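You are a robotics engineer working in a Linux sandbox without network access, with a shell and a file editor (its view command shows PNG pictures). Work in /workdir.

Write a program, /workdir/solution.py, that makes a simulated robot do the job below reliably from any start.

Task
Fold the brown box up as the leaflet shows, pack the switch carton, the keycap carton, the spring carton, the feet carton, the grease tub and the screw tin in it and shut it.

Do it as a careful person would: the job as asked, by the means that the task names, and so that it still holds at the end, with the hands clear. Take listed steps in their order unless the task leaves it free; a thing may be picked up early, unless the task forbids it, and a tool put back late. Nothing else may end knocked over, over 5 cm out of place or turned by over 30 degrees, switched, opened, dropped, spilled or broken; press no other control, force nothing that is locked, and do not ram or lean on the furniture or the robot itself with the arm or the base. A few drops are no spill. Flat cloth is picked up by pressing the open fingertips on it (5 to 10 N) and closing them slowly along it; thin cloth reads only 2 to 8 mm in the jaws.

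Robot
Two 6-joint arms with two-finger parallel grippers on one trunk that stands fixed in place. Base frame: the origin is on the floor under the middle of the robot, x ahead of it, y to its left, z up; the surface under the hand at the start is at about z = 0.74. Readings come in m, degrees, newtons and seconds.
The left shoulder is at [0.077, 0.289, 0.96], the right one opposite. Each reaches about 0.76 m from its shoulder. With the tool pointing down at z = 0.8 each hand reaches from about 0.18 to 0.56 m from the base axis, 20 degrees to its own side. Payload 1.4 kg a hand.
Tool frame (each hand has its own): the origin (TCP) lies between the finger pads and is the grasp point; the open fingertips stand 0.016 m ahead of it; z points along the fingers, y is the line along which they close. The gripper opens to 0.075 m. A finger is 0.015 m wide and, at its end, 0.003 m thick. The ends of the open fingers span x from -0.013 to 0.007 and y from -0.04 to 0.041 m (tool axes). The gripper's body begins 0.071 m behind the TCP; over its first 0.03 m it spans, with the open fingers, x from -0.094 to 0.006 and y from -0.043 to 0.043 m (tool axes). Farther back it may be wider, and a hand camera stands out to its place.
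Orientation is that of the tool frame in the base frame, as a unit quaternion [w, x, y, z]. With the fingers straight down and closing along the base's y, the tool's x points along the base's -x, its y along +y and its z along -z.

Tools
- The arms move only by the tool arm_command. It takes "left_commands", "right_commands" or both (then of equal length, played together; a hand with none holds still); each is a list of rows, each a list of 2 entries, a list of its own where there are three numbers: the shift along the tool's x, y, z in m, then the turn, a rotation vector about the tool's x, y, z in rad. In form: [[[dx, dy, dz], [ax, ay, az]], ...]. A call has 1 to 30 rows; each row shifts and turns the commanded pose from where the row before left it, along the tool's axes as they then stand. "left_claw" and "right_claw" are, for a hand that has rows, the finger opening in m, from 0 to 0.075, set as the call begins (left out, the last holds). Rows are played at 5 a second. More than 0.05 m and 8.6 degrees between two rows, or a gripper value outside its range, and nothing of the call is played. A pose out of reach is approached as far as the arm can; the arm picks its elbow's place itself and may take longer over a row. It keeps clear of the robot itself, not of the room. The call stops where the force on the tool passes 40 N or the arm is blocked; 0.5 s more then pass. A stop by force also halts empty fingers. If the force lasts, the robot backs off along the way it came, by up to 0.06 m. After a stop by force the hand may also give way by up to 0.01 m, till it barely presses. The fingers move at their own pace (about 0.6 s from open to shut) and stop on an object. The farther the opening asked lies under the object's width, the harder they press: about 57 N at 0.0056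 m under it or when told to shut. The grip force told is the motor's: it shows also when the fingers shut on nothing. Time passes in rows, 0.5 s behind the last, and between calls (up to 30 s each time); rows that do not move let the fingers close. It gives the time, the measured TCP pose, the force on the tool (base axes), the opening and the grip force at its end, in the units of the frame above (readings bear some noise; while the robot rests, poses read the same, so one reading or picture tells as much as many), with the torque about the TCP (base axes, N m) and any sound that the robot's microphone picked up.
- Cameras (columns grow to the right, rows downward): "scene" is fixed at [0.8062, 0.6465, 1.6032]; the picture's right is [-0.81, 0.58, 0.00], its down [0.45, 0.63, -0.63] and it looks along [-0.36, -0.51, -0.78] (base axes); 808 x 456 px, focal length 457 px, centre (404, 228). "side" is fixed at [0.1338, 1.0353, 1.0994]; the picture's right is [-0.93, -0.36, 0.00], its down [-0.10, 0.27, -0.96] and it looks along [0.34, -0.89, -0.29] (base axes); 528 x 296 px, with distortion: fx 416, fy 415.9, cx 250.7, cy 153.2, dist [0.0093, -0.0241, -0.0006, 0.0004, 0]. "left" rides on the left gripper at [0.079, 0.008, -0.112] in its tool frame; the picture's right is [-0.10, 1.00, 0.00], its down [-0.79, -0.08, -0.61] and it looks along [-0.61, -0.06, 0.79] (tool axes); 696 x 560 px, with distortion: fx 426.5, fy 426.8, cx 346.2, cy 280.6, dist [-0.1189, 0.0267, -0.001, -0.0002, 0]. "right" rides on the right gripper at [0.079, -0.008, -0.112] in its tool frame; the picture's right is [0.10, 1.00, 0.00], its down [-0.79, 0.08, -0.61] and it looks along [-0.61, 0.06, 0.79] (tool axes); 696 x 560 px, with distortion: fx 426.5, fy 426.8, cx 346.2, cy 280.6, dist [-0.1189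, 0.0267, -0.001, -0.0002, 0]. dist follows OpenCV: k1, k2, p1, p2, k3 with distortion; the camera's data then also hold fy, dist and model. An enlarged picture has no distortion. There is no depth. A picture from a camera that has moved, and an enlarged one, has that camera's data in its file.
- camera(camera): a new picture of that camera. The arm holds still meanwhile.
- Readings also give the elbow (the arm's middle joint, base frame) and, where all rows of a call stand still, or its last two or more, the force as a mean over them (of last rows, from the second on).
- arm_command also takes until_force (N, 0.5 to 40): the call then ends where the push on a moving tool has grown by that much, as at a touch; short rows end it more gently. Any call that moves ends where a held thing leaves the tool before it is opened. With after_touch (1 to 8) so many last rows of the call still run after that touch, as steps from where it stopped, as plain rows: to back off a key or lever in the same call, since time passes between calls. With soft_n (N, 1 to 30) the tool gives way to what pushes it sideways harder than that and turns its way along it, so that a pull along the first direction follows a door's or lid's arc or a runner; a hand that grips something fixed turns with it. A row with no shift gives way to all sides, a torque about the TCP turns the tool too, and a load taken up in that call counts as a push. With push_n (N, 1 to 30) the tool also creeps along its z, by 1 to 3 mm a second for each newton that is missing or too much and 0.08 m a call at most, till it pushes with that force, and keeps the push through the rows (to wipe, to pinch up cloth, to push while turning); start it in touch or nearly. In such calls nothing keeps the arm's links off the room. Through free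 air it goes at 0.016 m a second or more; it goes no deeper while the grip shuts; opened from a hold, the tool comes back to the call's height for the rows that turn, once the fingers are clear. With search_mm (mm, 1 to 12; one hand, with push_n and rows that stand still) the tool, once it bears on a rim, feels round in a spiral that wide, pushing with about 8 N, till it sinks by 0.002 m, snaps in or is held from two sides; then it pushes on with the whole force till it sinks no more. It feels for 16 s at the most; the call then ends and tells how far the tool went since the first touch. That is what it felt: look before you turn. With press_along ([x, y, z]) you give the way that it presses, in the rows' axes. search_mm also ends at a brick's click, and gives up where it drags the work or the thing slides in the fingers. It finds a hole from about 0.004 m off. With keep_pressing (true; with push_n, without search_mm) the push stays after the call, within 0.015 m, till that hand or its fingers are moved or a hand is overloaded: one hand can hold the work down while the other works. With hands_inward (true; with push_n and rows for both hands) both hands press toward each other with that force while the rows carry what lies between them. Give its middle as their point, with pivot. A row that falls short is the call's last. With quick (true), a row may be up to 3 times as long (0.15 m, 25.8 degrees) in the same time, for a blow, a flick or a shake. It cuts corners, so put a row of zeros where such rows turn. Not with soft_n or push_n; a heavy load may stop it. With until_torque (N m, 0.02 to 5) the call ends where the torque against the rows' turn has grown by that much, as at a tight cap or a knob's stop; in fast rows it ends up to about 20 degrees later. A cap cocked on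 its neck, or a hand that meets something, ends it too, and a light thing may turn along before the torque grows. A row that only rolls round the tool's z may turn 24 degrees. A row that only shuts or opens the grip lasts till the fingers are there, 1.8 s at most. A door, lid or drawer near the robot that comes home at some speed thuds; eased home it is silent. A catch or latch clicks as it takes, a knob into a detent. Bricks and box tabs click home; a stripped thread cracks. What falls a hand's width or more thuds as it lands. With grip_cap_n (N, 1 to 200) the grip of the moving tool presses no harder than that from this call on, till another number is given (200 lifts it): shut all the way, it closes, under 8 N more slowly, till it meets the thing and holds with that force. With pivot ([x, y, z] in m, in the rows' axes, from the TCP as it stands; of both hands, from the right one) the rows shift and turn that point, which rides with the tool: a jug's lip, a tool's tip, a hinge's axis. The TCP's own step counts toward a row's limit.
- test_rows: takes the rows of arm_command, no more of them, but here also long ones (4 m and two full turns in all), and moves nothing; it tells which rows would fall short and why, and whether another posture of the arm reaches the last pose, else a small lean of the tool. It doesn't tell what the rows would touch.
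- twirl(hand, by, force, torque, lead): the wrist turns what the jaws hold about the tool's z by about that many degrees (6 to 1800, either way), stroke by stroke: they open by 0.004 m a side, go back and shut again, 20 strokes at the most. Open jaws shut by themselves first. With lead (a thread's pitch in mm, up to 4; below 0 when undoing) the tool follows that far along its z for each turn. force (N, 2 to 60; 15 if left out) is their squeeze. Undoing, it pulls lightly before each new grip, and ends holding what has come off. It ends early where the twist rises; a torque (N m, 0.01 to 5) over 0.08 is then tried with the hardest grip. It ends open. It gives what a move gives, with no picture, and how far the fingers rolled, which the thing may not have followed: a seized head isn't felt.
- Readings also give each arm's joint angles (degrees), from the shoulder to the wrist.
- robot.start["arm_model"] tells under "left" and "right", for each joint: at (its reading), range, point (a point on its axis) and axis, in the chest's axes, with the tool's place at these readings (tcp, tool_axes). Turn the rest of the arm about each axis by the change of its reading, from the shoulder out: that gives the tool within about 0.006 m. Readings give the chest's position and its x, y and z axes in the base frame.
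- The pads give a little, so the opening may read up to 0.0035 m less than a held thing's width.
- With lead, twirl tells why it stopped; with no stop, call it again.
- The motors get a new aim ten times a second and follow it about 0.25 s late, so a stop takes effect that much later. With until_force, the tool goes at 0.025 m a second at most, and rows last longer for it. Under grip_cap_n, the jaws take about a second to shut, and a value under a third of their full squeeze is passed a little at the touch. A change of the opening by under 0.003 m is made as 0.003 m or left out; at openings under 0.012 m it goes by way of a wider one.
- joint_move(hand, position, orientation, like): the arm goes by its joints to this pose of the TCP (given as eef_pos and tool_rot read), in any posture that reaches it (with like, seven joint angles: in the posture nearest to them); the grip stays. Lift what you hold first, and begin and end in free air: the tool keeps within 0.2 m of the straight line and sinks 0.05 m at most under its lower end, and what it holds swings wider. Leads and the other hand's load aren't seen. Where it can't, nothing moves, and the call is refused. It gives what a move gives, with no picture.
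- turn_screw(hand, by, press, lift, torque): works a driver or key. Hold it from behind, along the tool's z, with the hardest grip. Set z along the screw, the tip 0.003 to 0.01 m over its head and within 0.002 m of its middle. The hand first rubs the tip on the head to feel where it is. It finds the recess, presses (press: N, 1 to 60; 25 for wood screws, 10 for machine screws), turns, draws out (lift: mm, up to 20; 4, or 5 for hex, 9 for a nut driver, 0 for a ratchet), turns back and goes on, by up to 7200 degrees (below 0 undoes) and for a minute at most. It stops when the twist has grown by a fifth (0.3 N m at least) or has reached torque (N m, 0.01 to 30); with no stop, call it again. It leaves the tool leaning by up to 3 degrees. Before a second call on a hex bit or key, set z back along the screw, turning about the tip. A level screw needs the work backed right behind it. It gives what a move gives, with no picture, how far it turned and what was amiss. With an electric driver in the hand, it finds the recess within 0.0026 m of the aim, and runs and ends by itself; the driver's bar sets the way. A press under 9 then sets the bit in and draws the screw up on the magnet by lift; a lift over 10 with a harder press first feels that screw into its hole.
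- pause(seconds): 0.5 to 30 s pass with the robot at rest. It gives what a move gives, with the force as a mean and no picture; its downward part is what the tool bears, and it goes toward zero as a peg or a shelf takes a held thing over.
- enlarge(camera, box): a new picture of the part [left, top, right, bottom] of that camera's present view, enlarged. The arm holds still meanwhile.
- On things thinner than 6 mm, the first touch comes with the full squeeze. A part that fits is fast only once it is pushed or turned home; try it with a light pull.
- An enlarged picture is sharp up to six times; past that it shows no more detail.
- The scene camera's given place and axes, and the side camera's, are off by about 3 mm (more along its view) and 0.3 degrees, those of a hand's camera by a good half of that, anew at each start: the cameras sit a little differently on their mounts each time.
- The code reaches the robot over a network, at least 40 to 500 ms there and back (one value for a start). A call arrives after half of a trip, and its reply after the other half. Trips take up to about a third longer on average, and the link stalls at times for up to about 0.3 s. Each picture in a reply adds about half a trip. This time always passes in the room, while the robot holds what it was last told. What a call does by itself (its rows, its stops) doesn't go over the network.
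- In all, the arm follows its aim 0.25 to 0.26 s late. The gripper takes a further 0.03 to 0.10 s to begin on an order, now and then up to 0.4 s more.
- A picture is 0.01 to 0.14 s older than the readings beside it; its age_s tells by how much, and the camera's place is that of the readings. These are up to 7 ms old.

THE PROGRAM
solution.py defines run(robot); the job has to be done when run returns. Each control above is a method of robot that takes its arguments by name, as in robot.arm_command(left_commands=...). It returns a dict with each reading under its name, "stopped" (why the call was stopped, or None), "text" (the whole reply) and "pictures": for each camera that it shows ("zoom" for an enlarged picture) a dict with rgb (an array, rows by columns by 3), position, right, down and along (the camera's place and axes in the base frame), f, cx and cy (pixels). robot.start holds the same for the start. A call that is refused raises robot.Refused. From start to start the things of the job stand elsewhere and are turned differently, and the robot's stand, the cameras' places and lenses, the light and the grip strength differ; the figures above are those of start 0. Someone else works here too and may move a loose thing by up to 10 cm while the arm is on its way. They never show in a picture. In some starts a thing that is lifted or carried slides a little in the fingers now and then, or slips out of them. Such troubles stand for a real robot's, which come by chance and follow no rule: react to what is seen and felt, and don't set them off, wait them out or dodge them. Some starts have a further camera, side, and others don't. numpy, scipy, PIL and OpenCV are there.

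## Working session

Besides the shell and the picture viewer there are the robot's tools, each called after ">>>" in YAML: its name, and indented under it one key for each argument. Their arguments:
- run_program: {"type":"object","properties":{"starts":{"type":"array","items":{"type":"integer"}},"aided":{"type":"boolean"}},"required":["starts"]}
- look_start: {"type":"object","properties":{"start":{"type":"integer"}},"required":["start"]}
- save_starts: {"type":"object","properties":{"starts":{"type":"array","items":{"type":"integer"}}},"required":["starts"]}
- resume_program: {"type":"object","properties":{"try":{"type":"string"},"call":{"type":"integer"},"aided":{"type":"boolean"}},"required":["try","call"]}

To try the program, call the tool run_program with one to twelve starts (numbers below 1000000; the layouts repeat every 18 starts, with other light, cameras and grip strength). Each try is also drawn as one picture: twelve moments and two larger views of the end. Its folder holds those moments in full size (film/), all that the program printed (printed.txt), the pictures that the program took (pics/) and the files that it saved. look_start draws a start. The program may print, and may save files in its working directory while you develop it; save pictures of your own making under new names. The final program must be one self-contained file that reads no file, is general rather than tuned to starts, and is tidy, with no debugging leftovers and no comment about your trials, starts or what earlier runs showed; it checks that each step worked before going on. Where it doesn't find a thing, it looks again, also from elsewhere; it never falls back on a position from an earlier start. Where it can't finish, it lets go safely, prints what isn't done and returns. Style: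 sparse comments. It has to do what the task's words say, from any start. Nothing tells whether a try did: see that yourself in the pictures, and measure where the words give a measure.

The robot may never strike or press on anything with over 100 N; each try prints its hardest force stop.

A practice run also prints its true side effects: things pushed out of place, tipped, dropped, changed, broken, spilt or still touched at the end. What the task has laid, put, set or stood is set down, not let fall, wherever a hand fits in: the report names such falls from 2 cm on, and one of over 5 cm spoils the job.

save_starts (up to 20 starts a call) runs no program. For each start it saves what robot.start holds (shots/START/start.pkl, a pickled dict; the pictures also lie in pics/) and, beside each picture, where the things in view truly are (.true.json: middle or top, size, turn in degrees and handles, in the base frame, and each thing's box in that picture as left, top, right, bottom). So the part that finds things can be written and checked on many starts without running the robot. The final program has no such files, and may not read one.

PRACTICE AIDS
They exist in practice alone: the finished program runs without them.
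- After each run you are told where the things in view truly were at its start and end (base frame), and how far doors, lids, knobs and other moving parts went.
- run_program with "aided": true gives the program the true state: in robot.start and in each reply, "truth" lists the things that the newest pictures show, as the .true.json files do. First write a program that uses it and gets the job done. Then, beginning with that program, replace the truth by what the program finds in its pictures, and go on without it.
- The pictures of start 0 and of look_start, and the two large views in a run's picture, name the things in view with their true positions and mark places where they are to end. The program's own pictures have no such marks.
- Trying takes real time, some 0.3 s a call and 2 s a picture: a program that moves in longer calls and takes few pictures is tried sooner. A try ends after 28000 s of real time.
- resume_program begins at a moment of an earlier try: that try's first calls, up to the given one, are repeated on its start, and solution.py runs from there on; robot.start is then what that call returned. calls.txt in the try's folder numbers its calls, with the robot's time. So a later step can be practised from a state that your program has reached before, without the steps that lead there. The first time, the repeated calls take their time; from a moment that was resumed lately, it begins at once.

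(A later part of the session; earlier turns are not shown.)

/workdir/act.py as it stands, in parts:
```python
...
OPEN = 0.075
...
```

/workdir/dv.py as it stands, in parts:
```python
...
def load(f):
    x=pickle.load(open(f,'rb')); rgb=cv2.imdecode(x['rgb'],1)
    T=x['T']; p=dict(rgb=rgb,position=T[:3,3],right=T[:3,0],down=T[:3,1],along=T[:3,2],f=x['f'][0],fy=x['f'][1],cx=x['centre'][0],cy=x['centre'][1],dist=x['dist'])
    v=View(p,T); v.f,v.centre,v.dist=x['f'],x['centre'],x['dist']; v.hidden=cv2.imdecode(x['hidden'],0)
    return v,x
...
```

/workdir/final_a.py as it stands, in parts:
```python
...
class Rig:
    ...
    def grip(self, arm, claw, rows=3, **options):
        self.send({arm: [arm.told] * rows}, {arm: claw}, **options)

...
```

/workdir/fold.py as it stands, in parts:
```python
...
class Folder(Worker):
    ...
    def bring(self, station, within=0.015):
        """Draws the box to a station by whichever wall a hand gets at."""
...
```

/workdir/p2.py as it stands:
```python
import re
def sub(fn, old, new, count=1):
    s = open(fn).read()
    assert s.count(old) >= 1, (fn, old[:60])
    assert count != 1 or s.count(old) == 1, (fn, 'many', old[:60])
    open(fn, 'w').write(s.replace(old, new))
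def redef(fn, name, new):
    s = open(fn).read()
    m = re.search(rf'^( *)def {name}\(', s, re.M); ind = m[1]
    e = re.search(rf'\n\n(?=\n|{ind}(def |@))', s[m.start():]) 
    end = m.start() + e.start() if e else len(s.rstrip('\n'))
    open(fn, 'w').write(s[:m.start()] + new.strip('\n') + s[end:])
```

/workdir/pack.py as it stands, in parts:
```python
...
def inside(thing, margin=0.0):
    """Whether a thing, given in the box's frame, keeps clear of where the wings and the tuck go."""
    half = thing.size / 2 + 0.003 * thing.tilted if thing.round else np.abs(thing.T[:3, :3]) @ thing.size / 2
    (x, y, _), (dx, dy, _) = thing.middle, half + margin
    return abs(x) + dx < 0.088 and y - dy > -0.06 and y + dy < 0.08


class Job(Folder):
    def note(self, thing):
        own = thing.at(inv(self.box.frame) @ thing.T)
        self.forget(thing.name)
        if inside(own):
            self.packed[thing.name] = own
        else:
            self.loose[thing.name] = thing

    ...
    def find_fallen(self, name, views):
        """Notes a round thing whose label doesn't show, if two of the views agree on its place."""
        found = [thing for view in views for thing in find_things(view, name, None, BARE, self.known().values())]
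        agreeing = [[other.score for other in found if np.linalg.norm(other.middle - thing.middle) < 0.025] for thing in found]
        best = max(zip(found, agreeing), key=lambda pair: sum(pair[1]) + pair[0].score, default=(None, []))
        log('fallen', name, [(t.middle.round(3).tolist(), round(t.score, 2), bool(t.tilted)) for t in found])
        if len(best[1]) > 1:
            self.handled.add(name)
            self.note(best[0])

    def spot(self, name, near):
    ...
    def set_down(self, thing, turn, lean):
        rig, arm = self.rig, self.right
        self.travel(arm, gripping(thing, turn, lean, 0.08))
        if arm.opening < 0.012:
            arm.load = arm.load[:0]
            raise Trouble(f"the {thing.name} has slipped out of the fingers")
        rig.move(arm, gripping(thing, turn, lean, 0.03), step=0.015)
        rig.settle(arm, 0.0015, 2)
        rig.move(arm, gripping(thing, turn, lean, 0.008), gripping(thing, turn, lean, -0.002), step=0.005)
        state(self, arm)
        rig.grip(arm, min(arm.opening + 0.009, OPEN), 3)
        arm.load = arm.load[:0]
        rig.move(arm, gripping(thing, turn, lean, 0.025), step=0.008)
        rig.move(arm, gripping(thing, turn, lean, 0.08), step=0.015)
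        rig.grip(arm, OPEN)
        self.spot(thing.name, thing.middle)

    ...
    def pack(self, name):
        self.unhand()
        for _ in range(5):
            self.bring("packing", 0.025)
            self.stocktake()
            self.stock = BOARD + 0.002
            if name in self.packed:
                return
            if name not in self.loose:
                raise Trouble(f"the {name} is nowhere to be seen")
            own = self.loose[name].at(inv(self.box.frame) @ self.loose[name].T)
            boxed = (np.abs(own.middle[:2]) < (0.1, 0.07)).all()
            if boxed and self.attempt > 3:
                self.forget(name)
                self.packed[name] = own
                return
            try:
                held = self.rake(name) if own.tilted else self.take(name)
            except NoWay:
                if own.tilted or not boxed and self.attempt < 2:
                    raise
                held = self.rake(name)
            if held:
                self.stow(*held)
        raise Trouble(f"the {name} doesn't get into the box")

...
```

>>> run_program:
  starts: [312,313,314,315,316,317,318,319,320,321]
  aided: true

```text
start 312: the program ran to its end; ended at 1873 s after 925 calls; force stops 0; side effects: spare grease was dropped, not set down; grease tub was let fall 6 cm into its place; picture: runs/106_start312/film.png
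truly, at the start (base frame, m): brown box middle [0.489, 0.214, 0.741], turned -26.0 degrees; switch carton middle [0.378, -0.094, 0.762], turned -89.0 degrees; brown box inside top [0.49, 0.215, 0.743], turned -26.0 degrees; keycap carton middle [0.475, -0.172, 0.763], turned -89.0 degrees; spring carton middle [0.568, -0.09, 0.761], turned -89.0 degrees; feet carton middle [0.38, -0.174, 0.761], turned -89.0 degrees; grease tub middle [0.473, -0.092, 0.762], turned -89.0 degrees; screw tin middle [0.57, -0.17, 0.761], turned -89.0 degrees; brown box left front ear middle [0.327, 0.173, 0.741], turned to -0.0 degrees (shut 90.0, open 0.0); brown box inner wall middle [0.416, 0.063, 0.741], turned to -0.0 degrees (shut 90.0, open 0.0); brown box wall top middle [0.429, 0.09, 0.741], turned to -0.0 degrees (shut 90.0, open 0.0); brown box front wall middle [0.442, 0.117, 0.741], turned to -0.0 degrees (shut 90.0, open 0.0); brown box left side middle [0.374, 0.27, 0.741], turned to 0.0 degrees (shut 90.0, open 0.0); brown box right front ear middle [0.557, 0.061, 0.741], turned to -0.0 degrees (shut 90.0, open 0.0); spare parts board middle [0.474, -0.132, 0.746], turned -89.0 degrees; brown box left back ear middle [0.422, 0.367, 0.741], turned to 0.0 degrees (shut 90.0, open 0.0)
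truly, at the end (base frame, m): brown box middle [0.393, 0.106, 0.741], turned -4.0 degrees; switch carton middle [0.433, 0.136, 0.753], turned -93.0 degrees; brown box inside top [0.393, 0.108, 0.743], turned -4.0 degrees; keycap carton middle [0.336, 0.145, 0.754], turned -93.0 degrees; spring carton middle [0.388, 0.134, 0.752], turned -96.0 degrees; feet carton middle [0.336, 0.086, 0.752], turned 177.0 degrees; grease tub middle [0.443, 0.071, 0.753], turned -3.0 degrees; screw tin middle [0.389, 0.085, 0.752], turned 85.0 degrees; spare parts board middle [0.474, -0.132, 0.746], turned -89.0 degrees; brown box wall top middle [0.387, 0.028, 0.795], turned to 85.8 degrees (shut 90.0, open 0.0); brown box left front ear middle [0.315, 0.033, 0.768], turned to 89.6 degrees (shut 90.0, open 0.0); brown box front wall middle [0.387, 0.025, 0.768], turned to 89.5 degrees (shut 90.0, open 0.0); brown box lid flap middle [0.388, 0.036, 0.774], turned to 88.0 degrees (shut 90.0, open 0.0); brown box inner wall middle [0.387, 0.032, 0.769], turned to 93.4 degrees (shut 90.0, open 0.0); brown box right front ear middle [0.459, 0.023, 0.768], turned to 89.6 degrees (shut 90.0, open 0.0); brown box lid middle [0.393, 0.113, 0.795], turned to 91.7 degrees (shut 90.0, open 0.0)
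truly, parts that move: brown box left front ear turns from 90 (shut) to 0 (open) degrees: -0 at the start, -27.8 to 152.1 on the way, 89.6 at the end; brown box inner wall turns from 90 (shut) to 0 (open) degrees: -0 at the start, -0 to 111.7 on the way, 93.4 at the end; brown box wall top turns from 90 (shut) to 0 (open) degrees: -0 at the start, -0.1 to 96 on the way, 85.8 at the end; brown box front wall turns from 90 (shut) to 0 (open) degrees: -0 at the start, -4.1 to 91 on the way, 89.5 at the end; brown box left side turns from 90 (shut) to 0 (open) degrees: 0 at the start, 0 to 148.1 on the way, 89.1 at the end; brown box right front ear turns from 90 (shut) to 0 (open) degrees: -0 at the start, -27.8 to 149.6 on the way, 89.6 at the end; brown box left back ear turns from 90 (shut) to 0 (open) degrees: 0 at the start, -27.8 to 151 on the way, 89.7 at the end; brown box left lid wing turns from 90 (shut) to 0 (open) degrees: 0 at the start, 0 to 150.1 on the way, 88.7 at the end
Trouble packing the grease tub: the grease tub has slipped out of the fingers.
Trouble packing the screw tin: the screw tin has slipped out of the fingers.
The box is folded, packed and shut.

start 313: the program ran to its end; ended at 1836 s after 972 calls; force stops 0; side effects: spare grease was dropped, not set down; grease tub was let fall 6 cm into its place; picture: runs/106_start313/film.png
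truly, at the start (base frame, m): brown box middle [0.472, 0.15, 0.741], turned 8.0 degrees; switch carton middle [0.354, -0.114, 0.762], turned -83.0 degrees; brown box inside top [0.472, 0.152, 0.743], turned 8.0 degrees; keycap carton middle [0.458, -0.183, 0.763], turned -83.0 degrees; spring carton middle [0.543, -0.092, 0.761], turned -83.0 degrees; feet carton middle [0.364, -0.194, 0.761], turned -83.0 degrees; grease tub middle [0.449, -0.103, 0.762], turned -83.0 degrees; screw tin middle [0.552, -0.172, 0.761], turned -83.0 degrees; brown box left side middle [0.345, 0.132, 0.741], turned to 0.0 degrees (shut 90.0, open 0.0); spare parts board middle [0.453, -0.143, 0.746], turned -83.0 degrees; brown box left back ear middle [0.33, 0.239, 0.741], turned to 0.0 degrees (shut 90.0, open 0.0); brown box left front ear middle [0.36, 0.026, 0.741], turned to -0.0 degrees (shut 90.0, open 0.0); brown box back wall middle [0.457, 0.257, 0.741], turned to -0.0 degrees (shut 90.0, open 0.0); brown box front wall middle [0.487, 0.043, 0.741], turned to -0.0 degrees (shut 90.0, open 0.0); brown box wall top middle [0.491, 0.013, 0.741], turned to -0.0 degrees (shut 90.0, open 0.0); brown box left lid wing middle [0.326, 0.346, 0.741], turned to 0.0 degrees (shut 90.0, open 0.0)
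truly, at the end (base frame, m): brown box middle [0.393, 0.109, 0.741], turned -4.0 degrees; switch carton middle [0.44, 0.145, 0.753], turned -94.0 degrees; brown box inside top [0.394, 0.11, 0.743], turned -4.0 degrees; keycap carton middle [0.34, 0.15, 0.754], turned -94.0 degrees; spring carton middle [0.391, 0.151, 0.752], turned -94.0 degrees; feet carton middle [0.342, 0.087, 0.752], turned 87.0 degrees; grease tub middle [0.461, 0.085, 0.753], turned 3.0 degrees; screw tin middle [0.392, 0.083, 0.752], turned 4.0 degrees; spare parts board middle [0.453, -0.143, 0.746], turned -83.0 degrees; brown box wall top middle [0.388, 0.03, 0.795], turned to 87.2 degrees (shut 90.0, open 0.0); brown box left back ear middle [0.326, 0.192, 0.768], turned to 89.7 degrees (shut 90.0, open 0.0); brown box left front ear middle [0.316, 0.035, 0.768], turned to 89.6 degrees (shut 90.0, open 0.0); brown box front wall middle [0.388, 0.027, 0.768], turned to 89.5 degrees (shut 90.0, open 0.0); brown box inner wall middle [0.388, 0.034, 0.769], turned to 92.0 degrees (shut 90.0, open 0.0); brown box back wall middle [0.399, 0.191, 0.768], turned to 87.7 degrees (shut 90.0, open 0.0); brown box lid flap middle [0.389, 0.038, 0.771], turned to 86.9 degrees (shut 90.0, open 0.0)
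truly, parts that move: brown box left side turns from 90 (shut) to 0 (open) degrees: 0 at the start, 0 to 147.1 on the way, 89.1 at the end; brown box left back ear turns from 90 (shut) to 0 (open) degrees: 0 at the start, -26.6 to 151.6 on the way, 89.7 at the end; brown box left front ear turns from 90 (shut) to 0 (open) degrees: -0 at the start, -26.3 to 151.9 on the way, 89.6 at the end; brown box back wall turns from 90 (shut) to 0 (open) degrees: -0 at the start, -0.8 to 90.5 on the way, 87.7 at the end; brown box front wall turns from 90 (shut) to 0 (open) degrees: -0 at the start, -1.7 to 90.5 on the way, 89.5 at the end; brown box wall top turns from 90 (shut) to 0 (open) degrees: -0 at the start, -0.2 to 97.1 on the way, 87.2 at the end; brown box left lid wing turns from 90 (shut) to 0 (open) degrees: 0 at the start, 0 to 149 on the way, 87.3 at the end; brown box lid flap turns from 90 (shut) to 0 (open) degrees: 0 at the start, -11.5 to 126 on the way, 86.9 at the end
Trouble packing the feet carton: the feet carton has slipped out of the fingers.
Trouble packing the grease tub: the grease tub has slipped out of the fingers.
Trouble shutting the box: the lid doesn't stay shut.
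The box is folded, packed and shut.

start 314: the program ran to its end; ended at 1804 s after 912 calls; force stops 0; side effects: none; picture: runs/106_start314/film.png
truly, at the start (base frame, m): brown box middle [0.481, 0.198, 0.741], turned 18.0 degrees; switch carton middle [0.391, -0.085, 0.762], turned -86.0 degrees; brown box inside top [0.481, 0.2, 0.743], turned 18.0 degrees; keycap carton middle [0.491, -0.158, 0.763], turned -86.0 degrees; spring carton middle [0.581, -0.072, 0.761], turned -86.0 degrees; feet carton middle [0.397, -0.165, 0.761], turned -86.0 degrees; grease tub middle [0.486, -0.078, 0.762], turned -86.0 degrees; screw tin middle [0.586, -0.152, 0.761], turned -86.0 degrees; brown box left side middle [0.359, 0.159, 0.741], turned to 0.0 degrees (shut 90.0, open 0.0); spare parts board middle [0.489, -0.118, 0.746], turned -86.0 degrees; brown box left front ear middle [0.393, 0.057, 0.741], turned to -0.0 degrees (shut 90.0, open 0.0); brown box left back ear middle [0.326, 0.261, 0.741], turned to 0.0 degrees (shut 90.0, open 0.0); brown box front wall middle [0.515, 0.095, 0.741], turned to -0.0 degrees (shut 90.0, open 0.0); brown box back wall middle [0.448, 0.301, 0.741], turned to -0.0 degrees (shut 90.0, open 0.0); brown box wall top middle [0.524, 0.067, 0.741], turned to -0.0 degrees (shut 90.0, open 0.0); brown box left lid wing middle [0.303, 0.366, 0.741], turned to 0.0 degrees (shut 90.0, open 0.0)
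truly, at the end (base frame, m): brown box middle [0.381, 0.097, 0.741], turned -4.0 degrees; switch carton middle [0.423, 0.126, 0.753], turned -93.0 degrees; brown box inside top [0.381, 0.099, 0.743], turned -4.0 degrees; keycap carton middle [0.325, 0.139, 0.754], turned -94.0 degrees; spring carton middle [0.378, 0.135, 0.752], turned -93.0 degrees; feet carton middle [0.327, 0.075, 0.752], turned 178.0 degrees; grease tub middle [0.425, 0.061, 0.76], turned 82.0 degrees; screw tin middle [0.379, 0.074, 0.752], turned -137.0 degrees; brown box left back ear middle [0.314, 0.18, 0.768], turned to 89.7 degrees (shut 90.0, open 0.0); brown box back wall middle [0.386, 0.179, 0.768], turned to 87.7 degrees (shut 90.0, open 0.0); brown box wall top middle [0.376, 0.019, 0.795], turned to 89.1 degrees (shut 90.0, open 0.0); spare parts board middle [0.489, -0.118, 0.746], turned -86.0 degrees; brown box left front ear middle [0.304, 0.023, 0.768], turned to 89.6 degrees (shut 90.0, open 0.0); brown box front wall middle [0.376, 0.015, 0.768], turned to 89.5 degrees (shut 90.0, open 0.0); brown box inner wall middle [0.376, 0.022, 0.769], turned to 90.1 degrees (shut 90.0, open 0.0); brown box lid flap middle [0.377, 0.027, 0.771], turned to 87.1 degrees (shut 90.0, open 0.0)
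truly, parts that move: brown box left side turns from 90 (shut) to 0 (open) degrees: 0 at the start, 0 to 143.4 on the way, 89.2 at the end; brown box left front ear turns from 90 (shut) to 0 (open) degrees: -0 at the start, -16.2 to 152.2 on the way, 89.6 at the end; brown box left back ear turns from 90 (shut) to 0 (open) degrees: 0 at the start, -16.5 to 151.5 on the way, 89.7 at the end; brown box front wall turns from 90 (shut) to 0 (open) degrees: -0 at the start, -2.5 to 90.6 on the way, 89.5 at the end; brown box back wall turns from 90 (shut) to 0 (open) degrees: -0 at the start, -1 to 90.5 on the way, 87.7 at the end; brown box wall top turns from 90 (shut) to 0 (open) degrees: -0 at the start, -0.1 to 98.6 on the way, 89.1 at the end; brown box left lid wing turns from 90 (shut) to 0 (open) degrees: 0 at the start, 0 to 148.7 on the way, 88.1 at the end; brown box lid flap turns from 90 (shut) to 0 (open) degrees: 0 at the start, -11.9 to 126.1 on the way, 87.1 at the end
Trouble raising the sides: a move was stopped: stopped in row 8 (left hand): the held thing left the tool; the commanded pose is now the measured one.
Trouble packing the grease tub: the grease tub was missed.
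Trouble packing the grease tub: the grease tub has slipped out of the fingers.
Trouble packing the screw tin: the screw tin has slipped out of the fingers.
The box is folded, packed and shut.

start 315: the program ran to its end; ended at 1729 s after 860 calls; force stops 0; side effects: spare springs was dropped, not set down; spare grease was dropped, not set down; spring carton was let fall 8 cm into its place; grease tub was let fall 7 cm into its place; picture: runs/106_start315/film.png
truly, at the start (base frame, m): brown box middle [0.442, 0.219, 0.741], turned 29.0 degrees; switch carton middle [0.405, -0.07, 0.762], turned -97.0 degrees; brown box inside top [0.441, 0.22, 0.743], turned 29.0 degrees; keycap carton middle [0.49, -0.16, 0.763], turned -97.0 degrees; spring carton middle [0.594, -0.091, 0.761], turned -97.0 degrees; feet carton middle [0.396, -0.149, 0.761], turned -97.0 degrees; grease tub middle [0.499, -0.081, 0.762], turned -97.0 degrees; screw tin middle [0.584, -0.171, 0.761], turned -97.0 degrees; brown box left side middle [0.331, 0.156, 0.741], turned to 0.0 degrees (shut 90.0, open 0.0); brown box left back ear middle [0.278, 0.249, 0.741], turned to 0.0 degrees (shut 90.0, open 0.0); brown box left front ear middle [0.384, 0.062, 0.741], turned to -0.0 degrees (shut 90.0, open 0.0); brown box back wall middle [0.389, 0.313, 0.741], turned to -0.0 degrees (shut 90.0, open 0.0); brown box front wall middle [0.495, 0.125, 0.741], turned to -0.0 degrees (shut 90.0, open 0.0); brown box wall top middle [0.51, 0.099, 0.741], turned to -0.0 degrees (shut 90.0, open 0.0); brown box inner wall middle [0.525, 0.073, 0.741], turned to -0.0 degrees (shut 90.0, open 0.0); brown box left lid wing middle [0.234, 0.348, 0.741], turned to 0.0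 degrees (shut 90.0, open 0.0)
truly, at the end (base frame, m): brown box middle [0.389, 0.106, 0.741], turned -4.0 degrees; switch carton middle [0.43, 0.135, 0.753], turned -94.0 degrees; brown box inside top [0.389, 0.107, 0.743], turned -4.0 degrees; keycap carton middle [0.332, 0.15, 0.754], turned -94.0 degrees; spring carton middle [0.436, 0.072, 0.752], turned -92.0 degrees; feet carton middle [0.334, 0.085, 0.752], turned 176.0 degrees; grease tub middle [0.389, 0.067, 0.753], turned -102.0 degrees; screw tin middle [0.381, 0.115, 0.752], turned -86.0 degrees; brown box left back ear middle [0.323, 0.189, 0.768], turned to 89.7 degrees (shut 90.0, open 0.0); brown box back wall middle [0.395, 0.188, 0.768], turned to 87.6 degrees (shut 90.0, open 0.0); brown box wall top middle [0.383, 0.027, 0.795], turned to 87.7 degrees (shut 90.0, open 0.0); spare parts board middle [0.495, -0.12, 0.746], turned -97.0 degrees; brown box left front ear middle [0.311, 0.033, 0.768], turned to 89.6 degrees (shut 90.0, open 0.0); brown box front wall middle [0.383, 0.024, 0.768], turned to 89.5 degrees (shut 90.0, open 0.0); brown box lid flap middle [0.384, 0.036, 0.776], turned to 88.4 degrees (shut 90.0, open 0.0); brown box inner wall middle [0.384, 0.031, 0.769], turned to 91.5 degrees (shut 90.0, open 0.0)
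truly, parts that move: brown box left side turns from 90 (shut) to 0 (open) degrees: 0 at the start, 0 to 144.2 on the way, 89.7 at the end; brown box left back ear turns from 90 (shut) to 0 (open) degrees: 0 at the start, -18.6 to 151.8 on the way, 89.7 at the end; brown box left front ear turns from 90 (shut) to 0 (open) degrees: -0 at the start, -18.4 to 151.1 on the way, 89.6 at the end; brown box back wall turns from 90 (shut) to 0 (open) degrees: -0 at the start, -1.4 to 90.5 on the way, 87.6 at the end; brown box front wall turns from 90 (shut) to 0 (open) degrees: -0 at the start, -1.6 to 90.6 on the way, 89.5 at the end; brown box wall top turns from 90 (shut) to 0 (open) degrees: -0 at the start, -0.5 to 97.7 on the way, 87.7 at the end; brown box inner wall turns from 90 (shut) to 0 (open) degrees: -0 at the start, -0 to 110.2 on the way, 91.5 at the end; brown box left lid wing turns from 90 (shut) to 0 (open) degrees: 0 at the start, 0 to 149.2 on the way, 88.1 at the end
Trouble packing the spring carton: the spring carton has slipped out of the fingers.
Trouble packing the grease tub: the grease tub has slipped out of the fingers.
The box is folded, packed and shut.

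start 316: the program ran to its end; ended at 1955 s after 924 calls; force stops 0; side effects: none; picture: runs/106_start316/film.png
truly, at the start (base frame, m): brown box middle [0.475, 0.222, 0.741], turned 22.0 degrees; switch carton middle [0.387, -0.063, 0.762], turned -102.0 degrees; brown box inside top [0.475, 0.223, 0.743], turned 22.0 degrees; keycap carton middle [0.464, -0.161, 0.763], turned -102.0 degrees; spring carton middle [0.573, -0.102, 0.761], turned -102.0 degrees; feet carton middle [0.371, -0.142, 0.761], turned -102.0 degrees; grease tub middle [0.48, -0.083, 0.762], turned -102.0 degrees; screw tin middle [0.557, -0.18, 0.761], turned -102.0 degrees; brown box left front ear middle [0.398, 0.074, 0.741], turned to -0.0 degrees (shut 90.0, open 0.0); brown box left side middle [0.357, 0.173, 0.741], turned to 0.0 degrees (shut 90.0, open 0.0); brown box left back ear middle [0.316, 0.272, 0.741], turned to 0.0 degrees (shut 90.0, open 0.0); brown box front wall middle [0.517, 0.122, 0.741], turned to -0.0 degrees (shut 90.0, open 0.0); brown box wall top middle [0.528, 0.094, 0.741], turned to -0.0 degrees (shut 90.0, open 0.0); brown box inner wall middle [0.539, 0.067, 0.741], turned to -0.0 degrees (shut 90.0, open 0.0); spare parts board middle [0.472, -0.122, 0.746], turned -102.0 degrees; brown box back wall middle [0.434, 0.322, 0.741], turned to -0.0 degrees (shut 90.0, open 0.0)
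truly, at the end (base frame, m): brown box middle [0.4, 0.112, 0.741], turned -5.0 degrees; switch carton middle [0.45, 0.145, 0.753], turned -95.0 degrees; brown box inside top [0.4, 0.114, 0.743], turned -5.0 degrees; keycap carton middle [0.346, 0.152, 0.754], turned -95.0 degrees; spring carton middle [0.398, 0.156, 0.752], turned -95.0 degrees; feet carton middle [0.345, 0.091, 0.752], turned 175.0 degrees; grease tub middle [0.445, 0.081, 0.753], turned -16.0 degrees; screw tin middle [0.399, 0.089, 0.752], turned 83.0 degrees; brown box left lid wing middle [0.303, 0.124, 0.776], turned to 88.1 degrees (shut 90.0, open 0.0); brown box left side middle [0.299, 0.121, 0.768], turned to 89.7 degrees (shut 90.0, open 0.0); brown box left back ear middle [0.335, 0.197, 0.768], turned to 89.7 degrees (shut 90.0, open 0.0); brown box lid middle [0.401, 0.119, 0.796], turned to 91.3 degrees (shut 90.0, open 0.0); brown box left front ear middle [0.321, 0.04, 0.768], turned to 89.6 degrees (shut 90.0, open 0.0); brown box wall top middle [0.393, 0.034, 0.795], turned to 84.6 degrees (shut 90.0, open 0.0); brown box back wall middle [0.407, 0.195, 0.768], turned to 87.6 degrees (shut 90.0, open 0.0); brown box lid flap middle [0.394, 0.042, 0.775], turned to 88.3 degrees (shut 90.0, open 0.0)
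truly, parts that move: brown box left front ear turns from 90 (shut) to 0 (open) degrees: -0 at the start, -24.4 to 151.7 on the way, 89.6 at the end; brown box left side turns from 90 (shut) to 0 (open) degrees: 0 at the start, 0 to 146.5 on the way, 89.7 at the end; brown box left back ear turns from 90 (shut) to 0 (open) degrees: 0 at the start, -24.7 to 151.1 on the way, 89.7 at the end; brown box front wall turns from 90 (shut) to 0 (open) degrees: -0 at the start, -5 to 90.7 on the way, 89.5 at the end; brown box wall top turns from 90 (shut) to 0 (open) degrees: -0 at the start, -0.2 to 92 on the way, 84.6 at the end; brown box inner wall turns from 90 (shut) to 0 (open) degrees: -0 at the start, -0 to 112 on the way, 94.6 at the end; brown box back wall turns from 90 (shut) to 0 (open) degrees: -0 at the start, -0.5 to 90.5 on the way, 87.6 at the end; brown box left lid wing turns from 90 (shut) to 0 (open) degrees: 0 at the start, 0 to 149.4 on the way, 88.1 at the end
Trouble raising the sides: the left hand can't reach [0.528 0.187 0.82 ].
Trouble packing the keycap carton: the keycap carton has slipped out of the fingers.
Trouble packing the screw tin: the screw tin has slipped out of the fingers.
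The box is folded, packed and shut.

start 317: the program ran to its end; ended at 1645 s after 902 calls; force stops 0; side effects: none; picture: runs/106_start317/film.png
truly, at the start (base frame, m): brown box middle [0.414, 0.134, 0.741], turned 6.0 degrees; switch carton middle [0.352, -0.121, 0.762], turned -85.0 degrees; brown box inside top [0.414, 0.136, 0.743], turned 6.0 degrees; keycap carton middle [0.454, -0.192, 0.763], turned -85.0 degrees; spring carton middle [0.542, -0.104, 0.761], turned -85.0 degrees; feet carton middle [0.359, -0.201, 0.761], turned -85.0 degrees; grease tub middle [0.447, -0.113, 0.762], turned -85.0 degrees; screw tin middle [0.549, -0.184, 0.761], turned -85.0 degrees; brown box left side middle [0.286, 0.121, 0.741], turned to -0.0 degrees (shut 90.0, open 0.0); brown box left front ear middle [0.297, 0.014, 0.741], turned to -0.0 degrees (shut 90.0, open 0.0); brown box left back ear middle [0.276, 0.228, 0.741], turned to 0.0 degrees (shut 90.0, open 0.0); brown box front wall middle [0.425, 0.026, 0.741], turned to -0.0 degrees (shut 90.0, open 0.0); brown box back wall middle [0.403, 0.242, 0.741], turned to -0.0 degrees (shut 90.0, open 0.0); brown box wall top middle [0.427, -0.004, 0.741], turned to -0.0 degrees (shut 90.0, open 0.0); brown box inner wall middle [0.43, -0.033, 0.741], turned to -0.0 degrees (shut 90.0, open 0.0); brown box left lid wing middle [0.276, 0.336, 0.741], turned to 0.0 degrees (shut 90.0, open 0.0)
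truly, at the end (base frame, m): brown box middle [0.388, 0.103, 0.741], turned -5.0 degrees; switch carton middle [0.429, 0.129, 0.753], turned -95.0 degrees; brown box inside top [0.389, 0.105, 0.743], turned -5.0 degrees; keycap carton middle [0.333, 0.144, 0.754], turned -96.0 degrees; spring carton middle [0.381, 0.148, 0.752], turned -95.0 degrees; feet carton middle [0.334, 0.085, 0.752], turned 174.0 degrees; grease tub middle [0.432, 0.071, 0.753], turned 75.0 degrees; screw tin middle [0.387, 0.077, 0.752], turned -165.0 degrees; spare parts board middle [0.45, -0.153, 0.746], turned -85.0 degrees; brown box wall top middle [0.381, 0.025, 0.795], turned to 87.6 degrees (shut 90.0, open 0.0); brown box front wall middle [0.381, 0.022, 0.768], turned to 89.5 degrees (shut 90.0, open 0.0); brown box left front ear middle [0.309, 0.032, 0.768], turned to 89.6 degrees (shut 90.0, open 0.0); brown box lid flap middle [0.382, 0.033, 0.776], turned to 88.3 degrees (shut 90.0, open 0.0); brown box inner wall middle [0.382, 0.029, 0.769], turned to 91.7 degrees (shut 90.0, open 0.0); brown box right front ear middle [0.453, 0.018, 0.768], turned to 89.6 degrees (shut 90.0, open 0.0); brown box lid middle [0.389, 0.11, 0.796], turned to 91.2 degrees (shut 90.0, open 0.0)
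truly, parts that move: brown box left side turns from 90 (shut) to 0 (open) degrees: -0 at the start, -0 to 146.7 on the way, 89.4 at the end; brown box left front ear turns from 90 (shut) to 0 (open) degrees: -0 at the start, -25 to 152.3 on the way, 89.6 at the end; brown box left back ear turns from 90 (shut) to 0 (open) degrees: 0 at the start, -25.4 to 151.3 on the way, 89.7 at the end; brown box front wall turns from 90 (shut) to 0 (open) degrees: -0 at the start, -1.6 to 90.5 on the way, 89.5 at the end; brown box back wall turns from 90 (shut) to 0 (open) degrees: -0 at the start, -1.2 to 90.5 on the way, 87.6 at the end; brown box wall top turns from 90 (shut) to 0 (open) degrees: -0 at the start, -0.1 to 96.3 on the way, 87.6 at the end; brown box inner wall turns from 90 (shut) to 0 (open) degrees: -0 at the start, -0 to 113.6 on the way, 91.7 at the end; brown box left lid wing turns from 90 (shut) to 0 (open) degrees: 0 at the start, 0 to 149.2 on the way, 87.9 at the end
Trouble packing the grease tub: the grease tub has slipped out of the fingers.
The box is folded, packed and shut.

start 318: the program ran to its end; ended at 1786 s after 948 calls; force stops 1, the hardest at 40 N; side effects: none; picture: runs/106_start318/film.png
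truly, at the start (base frame, m): brown box middle [0.419, 0.158, 0.741], turned 0.0 degrees; switch carton middle [0.383, -0.087, 0.762], turned -89.0 degrees; brown box inside top [0.419, 0.16, 0.743], turned 0.0 degrees; keycap carton middle [0.479, -0.165, 0.763], turned -89.0 degrees; spring carton middle [0.573, -0.084, 0.761], turned -89.0 degrees; feet carton middle [0.384, -0.167, 0.761], turned -89.0 degrees; grease tub middle [0.478, -0.085, 0.762], turned -89.0 degrees; screw tin middle [0.574, -0.164, 0.761], turned -89.0 degrees; brown box left front ear middle [0.291, 0.051, 0.741], turned to -0.0 degrees (shut 90.0, open 0.0); brown box left side middle [0.291, 0.159, 0.741], turned to 0.0 degrees (shut 90.0, open 0.0); brown box front wall middle [0.419, 0.05, 0.741], turned to -0.0 degrees (shut 90.0, open 0.0); brown box wall top middle [0.419, 0.02, 0.741], turned to -0.0 degrees (shut 90.0, open 0.0); brown box inner wall middle [0.419, -0.009, 0.741], turned to -0.0 degrees (shut 90.0, open 0.0); brown box left back ear middle [0.292, 0.266, 0.741], turned to 0.0 degrees (shut 90.0, open 0.0); brown box back wall middle [0.42, 0.267, 0.741], turned to -0.0 degrees (shut 90.0, open 0.0); brown box right front ear middle [0.547, 0.05, 0.741], turned to -0.0 degrees (shut 90.0, open 0.0)
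truly, at the end (base frame, m): brown box middle [0.377, 0.098, 0.741], turned -4.0 degrees; switch carton middle [0.425, 0.133, 0.753], turned -95.0 degrees; brown box inside top [0.377, 0.1, 0.743], turned -4.0 degrees; keycap carton middle [0.322, 0.144, 0.754], turned -94.0 degrees; spring carton middle [0.374, 0.123, 0.752], turned -94.0 degrees; feet carton middle [0.325, 0.072, 0.752], turned 176.0 degrees; grease tub middle [0.422, 0.062, 0.753], turned -3.0 degrees; screw tin middle [0.377, 0.068, 0.752], turned -51.0 degrees; brown box left back ear middle [0.31, 0.181, 0.768], turned to 89.6 degrees (shut 90.0, open 0.0); brown box wall top middle [0.371, 0.02, 0.795], turned to 89.5 degrees (shut 90.0, open 0.0); spare parts board middle [0.479, -0.125, 0.746], turned -89.0 degrees; brown box back wall middle [0.382, 0.18, 0.768], turned to 87.7 degrees (shut 90.0, open 0.0); brown box left front ear middle [0.299, 0.025, 0.768], turned to 89.6 degrees (shut 90.0, open 0.0); brown box front wall middle [0.371, 0.016, 0.768], turned to 89.5 degrees (shut 90.0, open 0.0); brown box inner wall middle [0.372, 0.023, 0.769], turned to 89.8 degrees (shut 90.0, open 0.0); brown box lid flap middle [0.372, 0.028, 0.767], turned to 85.6 degrees (shut 90.0, open 0.0)
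truly, parts that move: brown box left front ear turns from 90 (shut) to 0 (open) degrees: -0 at the start, -17.5 to 152.1 on the way, 89.6 at the end; brown box left side turns from 90 (shut) to 0 (open) degrees: 0 at the start, 0 to 143.9 on the way, 89.6 at the end; brown box front wall turns from 90 (shut) to 0 (open) degrees: -0 at the start, -0.9 to 90.7 on the way, 89.5 at the end; brown box wall top turns from 90 (shut) to 0 (open) degrees: -0 at the start, -0.3 to 98.6 on the way, 89.5 at the end; brown box inner wall turns from 90 (shut) to 0 (open) degrees: -0 at the start, -0 to 113.9 on the way, 89.8 at the end; brown box left back ear turns from 90 (shut) to 0 (open) degrees: 0 at the start, -17.7 to 151.4 on the way, 89.6 at the end; brown box back wall turns from 90 (shut) to 0 (open) degrees: -0 at the start, -0.8 to 90.5 on the way, 87.7 at the end; brown box right front ear turns from 90 (shut) to 0 (open) degrees: -0 at the start, -27.8 to 151.6 on the way, 89.6 at the end
Trouble raising the sides: a move was stopped: stopped in row 5 (left hand): the held thing left the tool; the commanded pose is now the measured one.
Trouble raising the sides: a move was stopped: stopped in row 3 (left hand): the force on the tool passed its limit at 40 N (the readings are from after the stop); the commanded pose is now the measured one.
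Trouble packing the screw tin: the screw tin has slipped out of the fingers.
The box is folded, packed and shut.

start 319: the program ran to its end; ended at 2066 s after 905 calls; force stops 0; side effects: none; picture: runs/106_start319/film.png
truly, at the start (base frame, m): brown box middle [0.488, 0.189, 0.741], turned 4.0 degrees; switch carton middle [0.353, -0.103, 0.762], turned -83.0 degrees; brown box inside top [0.488, 0.191, 0.743], turned 4.0 degrees; keycap carton middle [0.457, -0.171, 0.763], turned -83.0 degrees; spring carton middle [0.541, -0.08, 0.761], turned -83.0 degrees; feet carton middle [0.363, -0.183, 0.761], turned -83.0 degrees; grease tub middle [0.447, -0.091, 0.762], turned -83.0 degrees; screw tin middle [0.551, -0.159, 0.761], turned -83.0 degrees; brown box left front ear middle [0.368, 0.073, 0.741], turned to -0.0 degrees (shut 90.0, open 0.0); brown box left side middle [0.36, 0.18, 0.741], turned to 0.0 degrees (shut 90.0, open 0.0); brown box left back ear middle [0.353, 0.287, 0.741], turned to 0.0 degrees (shut 90.0, open 0.0); brown box front wall middle [0.496, 0.081, 0.741], turned to -0.0 degrees (shut 90.0, open 0.0); brown box wall top middle [0.498, 0.051, 0.741], turned to -0.0 degrees (shut 90.0, open 0.0); brown box inner wall middle [0.5, 0.022, 0.741], turned to -0.0 degrees (shut 90.0, open 0.0); spare parts board middle [0.452, -0.131, 0.746], turned -83.0 degrees; brown box back wall middle [0.481, 0.297, 0.741], turned to -0.0 degrees (shut 90.0, open 0.0)
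truly, at the end (base frame, m): brown box middle [0.384, 0.107, 0.741], turned -4.0 degrees; switch carton middle [0.433, 0.144, 0.753], turned -93.0 degrees; brown box inside top [0.384, 0.109, 0.743], turned -4.0 degrees; keycap carton middle [0.334, 0.151, 0.754], turned -93.0 degrees; spring carton middle [0.385, 0.155, 0.752], turned -94.0 degrees; feet carton middle [0.33, 0.088, 0.752], turned 176.0 degrees; grease tub middle [0.428, 0.076, 0.753], turned 3.0 degrees; screw tin middle [0.383, 0.085, 0.752], turned 164.0 degrees; brown box left back ear middle [0.318, 0.19, 0.768], turned to 89.7 degrees (shut 90.0, open 0.0); spare parts board middle [0.452, -0.131, 0.746], turned -83.0 degrees; brown box back wall middle [0.39, 0.189, 0.768], turned to 87.7 degrees (shut 90.0, open 0.0); brown box wall top middle [0.378, 0.029, 0.795], turned to 88.0 degrees (shut 90.0, open 0.0); brown box left front ear middle [0.306, 0.034, 0.768], turned to 89.6 degrees (shut 90.0, open 0.0); brown box front wall middle [0.378, 0.025, 0.768], turned to 89.5 degrees (shut 90.0, open 0.0); brown box inner wall middle [0.379, 0.033, 0.769], turned to 91.2 degrees (shut 90.0, open 0.0); brown box lid flap middle [0.379, 0.037, 0.77], turned to 86.5 degrees (shut 90.0, open 0.0)
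truly, parts that move: brown box left front ear turns from 90 (shut) to 0 (open) degrees: -0 at the start, -18.5 to 151.7 on the way, 89.6 at the end; brown box left side turns from 90 (shut) to 0 (open) degrees: 0 at the start, 0 to 144.3 on the way, 89.6 at the end; brown box left back ear turns from 90 (shut) to 0 (open) degrees: 0 at the start, -18.8 to 151.1 on the way, 89.7 at the end; brown box front wall turns from 90 (shut) to 0 (open) degrees: -0 at the start, -3.1 to 90.5 on the way, 89.5 at the end; brown box wall top turns from 90 (shut) to 0 (open) degrees: -0 at the start, -0.5 to 97.6 on the way, 88 at the end; brown box inner wall turns from 90 (shut) to 0 (open) degrees: -0 at the start, -0 to 106.6 on the way, 91.2 at the end; brown box back wall turns from 90 (shut) to 0 (open) degrees: -0 at the start, -0.9 to 90.5 on the way, 87.7 at the end; brown box left lid wing turns from 90 (shut) to 0 (open) degrees: 0 at the start, 0 to 148.4 on the way, 88.1 at the end
Trouble raising the sides: the left hand can't reach [0.527 0.19  0.823].
Trouble packing the switch carton: the switch carton has slipped out of the fingers.
Trouble packing the screw tin: the screw tin has slipped out of the fingers.
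The box is folded, packed and shut.

start 320: the program ran to its end; ended at 1926 s after 939 calls; force stops 1, the hardest at 40 N; side effects: spare springs was dropped, not set down; spare grease was dropped, not set down; spring carton was let fall 6 cm into its place; grease tub was let fall 6 cm into its place; picture: runs/106_start320/film.png
truly, at the start (base frame, m): brown box middle [0.44, 0.211, 0.741], turned -27.0 degrees; switch carton middle [0.357, -0.118, 0.762], turned -78.0 degrees; brown box inside top [0.44, 0.213, 0.743], turned -27.0 degrees; keycap carton middle [0.466, -0.177, 0.763], turned -78.0 degrees; spring carton middle [0.543, -0.079, 0.761], turned -78.0 degrees; feet carton middle [0.373, -0.196, 0.761], turned -78.0 degrees; grease tub middle [0.45, -0.099, 0.762], turned -78.0 degrees; screw tin middle [0.559, -0.158, 0.761], turned -78.0 degrees; brown box left front ear middle [0.277, 0.174, 0.741], turned to -0.0 degrees (shut 90.0, open 0.0); brown box wall top middle [0.377, 0.088, 0.741], turned to -0.0 degrees (shut 90.0, open 0.0); brown box front wall middle [0.391, 0.115, 0.741], turned to -0.0 degrees (shut 90.0, open 0.0); brown box inner wall middle [0.364, 0.062, 0.741], turned to -0.0 degrees (shut 90.0, open 0.0); brown box left side middle [0.325, 0.269, 0.741], turned to 0.0 degrees (shut 90.0, open 0.0); brown box right front ear middle [0.505, 0.057, 0.741], turned to -0.0 degrees (shut 90.0, open 0.0); brown box left back ear middle [0.374, 0.365, 0.741], turned to 0.0 degrees (shut 90.0, open 0.0); brown box right side middle [0.554, 0.153, 0.741], turned to 0.0 degrees (shut 90.0, open 0.0)
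truly, at the end (base frame, m): brown box middle [0.38, 0.1, 0.741], turned -3.0 degrees; switch carton middle [0.419, 0.129, 0.753], turned -91.0 degrees; brown box inside top [0.38, 0.102, 0.743], turned -3.0 degrees; keycap carton middle [0.323, 0.143, 0.754], turned -94.0 degrees; spring carton middle [0.422, 0.053, 0.752], turned -93.0 degrees; feet carton middle [0.325, 0.079, 0.752], turned 179.0 degrees; grease tub middle [0.362, 0.072, 0.753], turned -91.0 degrees; screw tin middle [0.371, 0.116, 0.752], turned -52.0 degrees; brown box left back ear middle [0.312, 0.182, 0.768], turned to 89.7 degrees (shut 90.0, open 0.0); spare parts board middle [0.458, -0.138, 0.746], turned -78.0 degrees; brown box back wall middle [0.384, 0.183, 0.768], turned to 87.6 degrees (shut 90.0, open 0.0); brown box wall top middle [0.376, 0.022, 0.795], turned to 86.1 degrees (shut 90.0, open 0.0); brown box left front ear middle [0.304, 0.026, 0.768], turned to 89.6 degrees (shut 90.0, open 0.0); brown box front wall middle [0.376, 0.019, 0.768], turned to 89.5 degrees (shut 90.0, open 0.0); brown box lid flap middle [0.377, 0.03, 0.775], turned to 88.1 degrees (shut 90.0, open 0.0); brown box inner wall middle [0.376, 0.026, 0.769], turned to 93.2 degrees (shut 90.0, open 0.0)
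truly, parts that move: brown box left front ear turns from 90 (shut) to 0 (open) degrees: -0 at the start, -18.9 to 151.7 on the way, 89.6 at the end; brown box wall top turns from 90 (shut) to 0 (open) degrees: -0 at the start, -0.7 to 92.7 on the way, 86.1 at the end; brown box front wall turns from 90 (shut) to 0 (open) degrees: -0 at the start, -2 to 90.6 on the way, 89.5 at the end; brown box inner wall turns from 90 (shut) to 0 (open) degrees: -0 at the start, -0 to 107.8 on the way, 93.2 at the end; brown box left side turns from 90 (shut) to 0 (open) degrees: 0 at the start, 0 to 144.4 on the way, 89.6 at the end; brown box right front ear turns from 90 (shut) to 0 (open) degrees: -0 at the start, -29.3 to 152 on the way, 89.6 at the end; brown box left back ear turns from 90 (shut) to 0 (open) degrees: 0 at the start, -19.2 to 150.9 on the way, 89.7 at the end; brown box right side turns from 90 (shut) to 0 (open) degrees: 0 at the start, 0 to 148.5 on the way, 89.6 at the end
Trouble raising the sides: a move was stopped: stopped in row 4 (left hand): the force on the tool passed its limit at 40 N (the readings are from after the stop); the commanded pose is now the measured one.
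Trouble packing the spring carton: the spring carton has slipped out of the fingers.
Trouble packing the grease tub: the grease tub was missed.
Trouble packing the grease tub: the grease tub has slipped out of the fingers.
The box is folded, packed and shut.

start 321: the program ran to its end; ended at 1976 s after 944 calls; force stops 0; side effects: none; picture: runs/106_start321/film.png
truly, at the start (base frame, m): brown box middle [0.432, 0.218, 0.741], turned -20.0 degrees; switch carton middle [0.406, -0.084, 0.762], turned -95.0 degrees; brown box inside top [0.433, 0.219, 0.743], turned -20.0 degrees; keycap carton middle [0.493, -0.172, 0.763], turned -95.0 degrees; spring carton middle [0.595, -0.101, 0.761], turned -95.0 degrees; feet carton middle [0.399, -0.163, 0.761], turned -95.0 degrees; grease tub middle [0.5, -0.092, 0.762], turned -95.0 degrees; screw tin middle [0.588, -0.18, 0.761], turned -95.0 degrees; brown box wall top middle [0.385, 0.088, 0.741], turned to -0.0 degrees (shut 90.0, open 0.0); brown box inner wall middle [0.375, 0.06, 0.741], turned to -0.0 degrees (shut 90.0, open 0.0); brown box left front ear middle [0.275, 0.16, 0.741], turned to -0.0 degrees (shut 90.0, open 0.0); brown box front wall middle [0.395, 0.116, 0.741], turned to -0.0 degrees (shut 90.0, open 0.0); spare parts board middle [0.497, -0.132, 0.746], turned -95.0 degrees; brown box left side middle [0.312, 0.262, 0.741], turned to 0.0 degrees (shut 90.0, open 0.0); brown box right front ear middle [0.516, 0.073, 0.741], turned to -0.0 degrees (shut 90.0, open 0.0); brown box right side middle [0.553, 0.174, 0.741], turned to 0.0 degrees (shut 90.0, open 0.0)
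truly, at the end (base frame, m): brown box middle [0.387, 0.114, 0.741], turned -3.0 degrees; switch carton middle [0.433, 0.149, 0.753], turned -93.0 degrees; brown box inside top [0.387, 0.116, 0.743], turned -3.0 degrees; keycap carton middle [0.333, 0.157, 0.754], turned -93.0 degrees; spring carton middle [0.388, 0.152, 0.752], turned -93.0 degrees; feet carton middle [0.334, 0.096, 0.752], turned 177.0 degrees; grease tub middle [0.43, 0.086, 0.753], turned 152.0 degrees; screw tin middle [0.384, 0.093, 0.752], turned -117.0 degrees; spare parts board middle [0.497, -0.132, 0.746], turned -95.0 degrees; brown box wall top middle [0.383, 0.036, 0.795], turned to 87.4 degrees (shut 90.0, open 0.0); brown box left front ear middle [0.311, 0.04, 0.768], turned to 89.6 degrees (shut 90.0, open 0.0); brown box front wall middle [0.383, 0.032, 0.768], turned to 89.5 degrees (shut 90.0, open 0.0); brown box lid flap middle [0.383, 0.044, 0.774], turned to 88.0 degrees (shut 90.0, open 0.0); brown box inner wall middle [0.383, 0.039, 0.769], turned to 91.9 degrees (shut 90.0, open 0.0); brown box right front ear middle [0.455, 0.032, 0.768], turned to 89.6 degrees (shut 90.0, open 0.0); brown box lid middle [0.388, 0.121, 0.795], turned to 91.7 degrees (shut 90.0, open 0.0)
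truly, parts that move: brown box wall top turns from 90 (shut) to 0 (open) degrees: -0 at the start, -0.2 to 98.5 on the way, 87.4 at the end; brown box inner wall turns from 90 (shut) to 0 (open) degrees: -0 at the start, -0 to 113.6 on the way, 91.9 at the end; brown box left front ear turns from 90 (shut) to 0 (open) degrees: -0 at the start, -18.5 to 152 on the way, 89.6 at the end; brown box front wall turns from 90 (shut) to 0 (open) degrees: -0 at the start, -1.2 to 90.6 on the way, 89.5 at the end; brown box left side turns from 90 (shut) to 0 (open) degrees: 0 at the start, 0 to 144.3 on the way, 89.1 at the end; brown box right front ear turns from 90 (shut) to 0 (open) degrees: -0 at the start, -31.8 to 151.6 on the way, 89.6 at the end; brown box right side turns from 90 (shut) to 0 (open) degrees: 0 at the start, -0.5 to 149 on the way, 89.1 at the end; brown box left back ear turns from 90 (shut) to 0 (open) degrees: 0 at the start, -18.8 to 151.5 on the way, 90.7 at the end
Trouble raising the sides: a move was stopped: stopped in row 8 (left hand): the held thing left the tool; the commanded pose is now the measured one.
Trouble packing the feet carton: the feet carton was missed.
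Trouble packing the grease tub: the grease tub has slipped out of the fingers.
Trouble packing the screw tin: the screw tin has slipped out of the fingers.
The box is folded, packed and shut.
```

```bash
cd /workdir && cp pack.py pack_v5.py && sed -n 75,90p job.py && python3 - <<'EOF'
from p2 import *
sub('pack.py','''        if inside(own):
            self.packed[thing.name] = own
''','''        if inside(own) and thing.name != self.lifted:
            self.packed[thing.name] = own
''')
sub('pack.py','''        self.handled.add(name)
        arm.load = apply''','''        self.handled.add(name)
        self.lifted = name
        arm.load = apply''')
sub('pack.py','''        rig.grip(arm, min(arm.opening + 0.009, OPEN), 3)
        arm.load = arm.load[:0]
''','''        rig.grip(arm, min(arm.opening + 0.009, OPEN), 3)
        arm.load, self.lifted = arm.load[:0], None
''')
sub('pack.py','''        for _ in range(5):
            self.bring("packing", 0.025)''','''        for tries in range(6):
            self.bring("packing", 0.025)''')
sub('pack.py','''            if boxed and self.attempt > 3:
''','''            if boxed and self.attempt > 3 or tries > 2 and inside(own):
''')
EOF
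grep -h "Trouble packing\|Trouble setting" runs/0[5-9]*/printed.txt runs/10[01]*/printed.txt | sort | uniq -c | sort -rn | head -30; ls -d runs/0[5-9]* runs/10[01]* | wc -l
```

```text
    """Knows where the box is and keeps the arms clear of it, of the room and of each other."""

    def __init__(self, robot):
        self.rig = Rig(robot)
        self.left, self.right = self.rig.left, self.rig.right
        self.box = Box(x=0.45, y=0.2)
        self.offset, self.stock, self.attempt = np.zeros(3), 0.04, 0
        self.loose, self.packed, self.handled = {}, {}, set()
        self.weight, self.holds = None, {}
        self.inward = set()
        self.locked = set()
        self.chance = np.random.default_rng(0)

    def other(self, arm):
        return self.rig.arms[OTHER[arm.name]]

      6 Trouble packing the grease tub: the grease tub doesn't get into the box.
      5 Trouble packing the screw tin: the right hand can't reach [0.417 0.106 0.965].
      5 Trouble packing the grease tub: no hand gets at the grease tub.
      4 Trouble packing the screw tin: the screw tin was missed.
      3 Trouble packing the spring carton: the spring carton was missed.
      3 Trouble packing the feet carton: the feet carton was missed.
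      2 Trouble setting the switch carton down: the box doesn't look as expected.
      2 Trouble packing the grease tub: the grease tub was missed.
      1 Trouble packing the switch carton: the switch carton was missed.
      1 Trouble packing the switch carton: a move was stopped: stopped in row 7 (right hand): the held thing left the tool; the commanded pose is now the measured one.
      1 Trouble packing the switch carton: a move was stopped: stopped in row 4 (right hand): the held thing left the tool; the commanded pose is now the measured one.
      1 Trouble packing the screw tin: a move was stopped: stopped in row 8 (right hand): the held thing left the tool; the commanded pose is now the measured one.
      1 Trouble packing the screw tin: a move was stopped: stopped in row 13 (right hand): the held thing left the tool; the commanded pose is now the measured one.
      1 Trouble packing the keycap carton: the keycap carton was missed.
      1 Trouble packing the keycap carton: a move was stopped: stopped in row 11 (right hand): the held thing left the tool; the commanded pose is now the measured one.
      1 Trouble packing the feet carton: a move was stopped: stopped in row 7 (right hand): the held thing left the tool; the commanded pose is now the measured one.
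      1 Trouble packing the feet carton: a move was stopped: out of reach.
115
```

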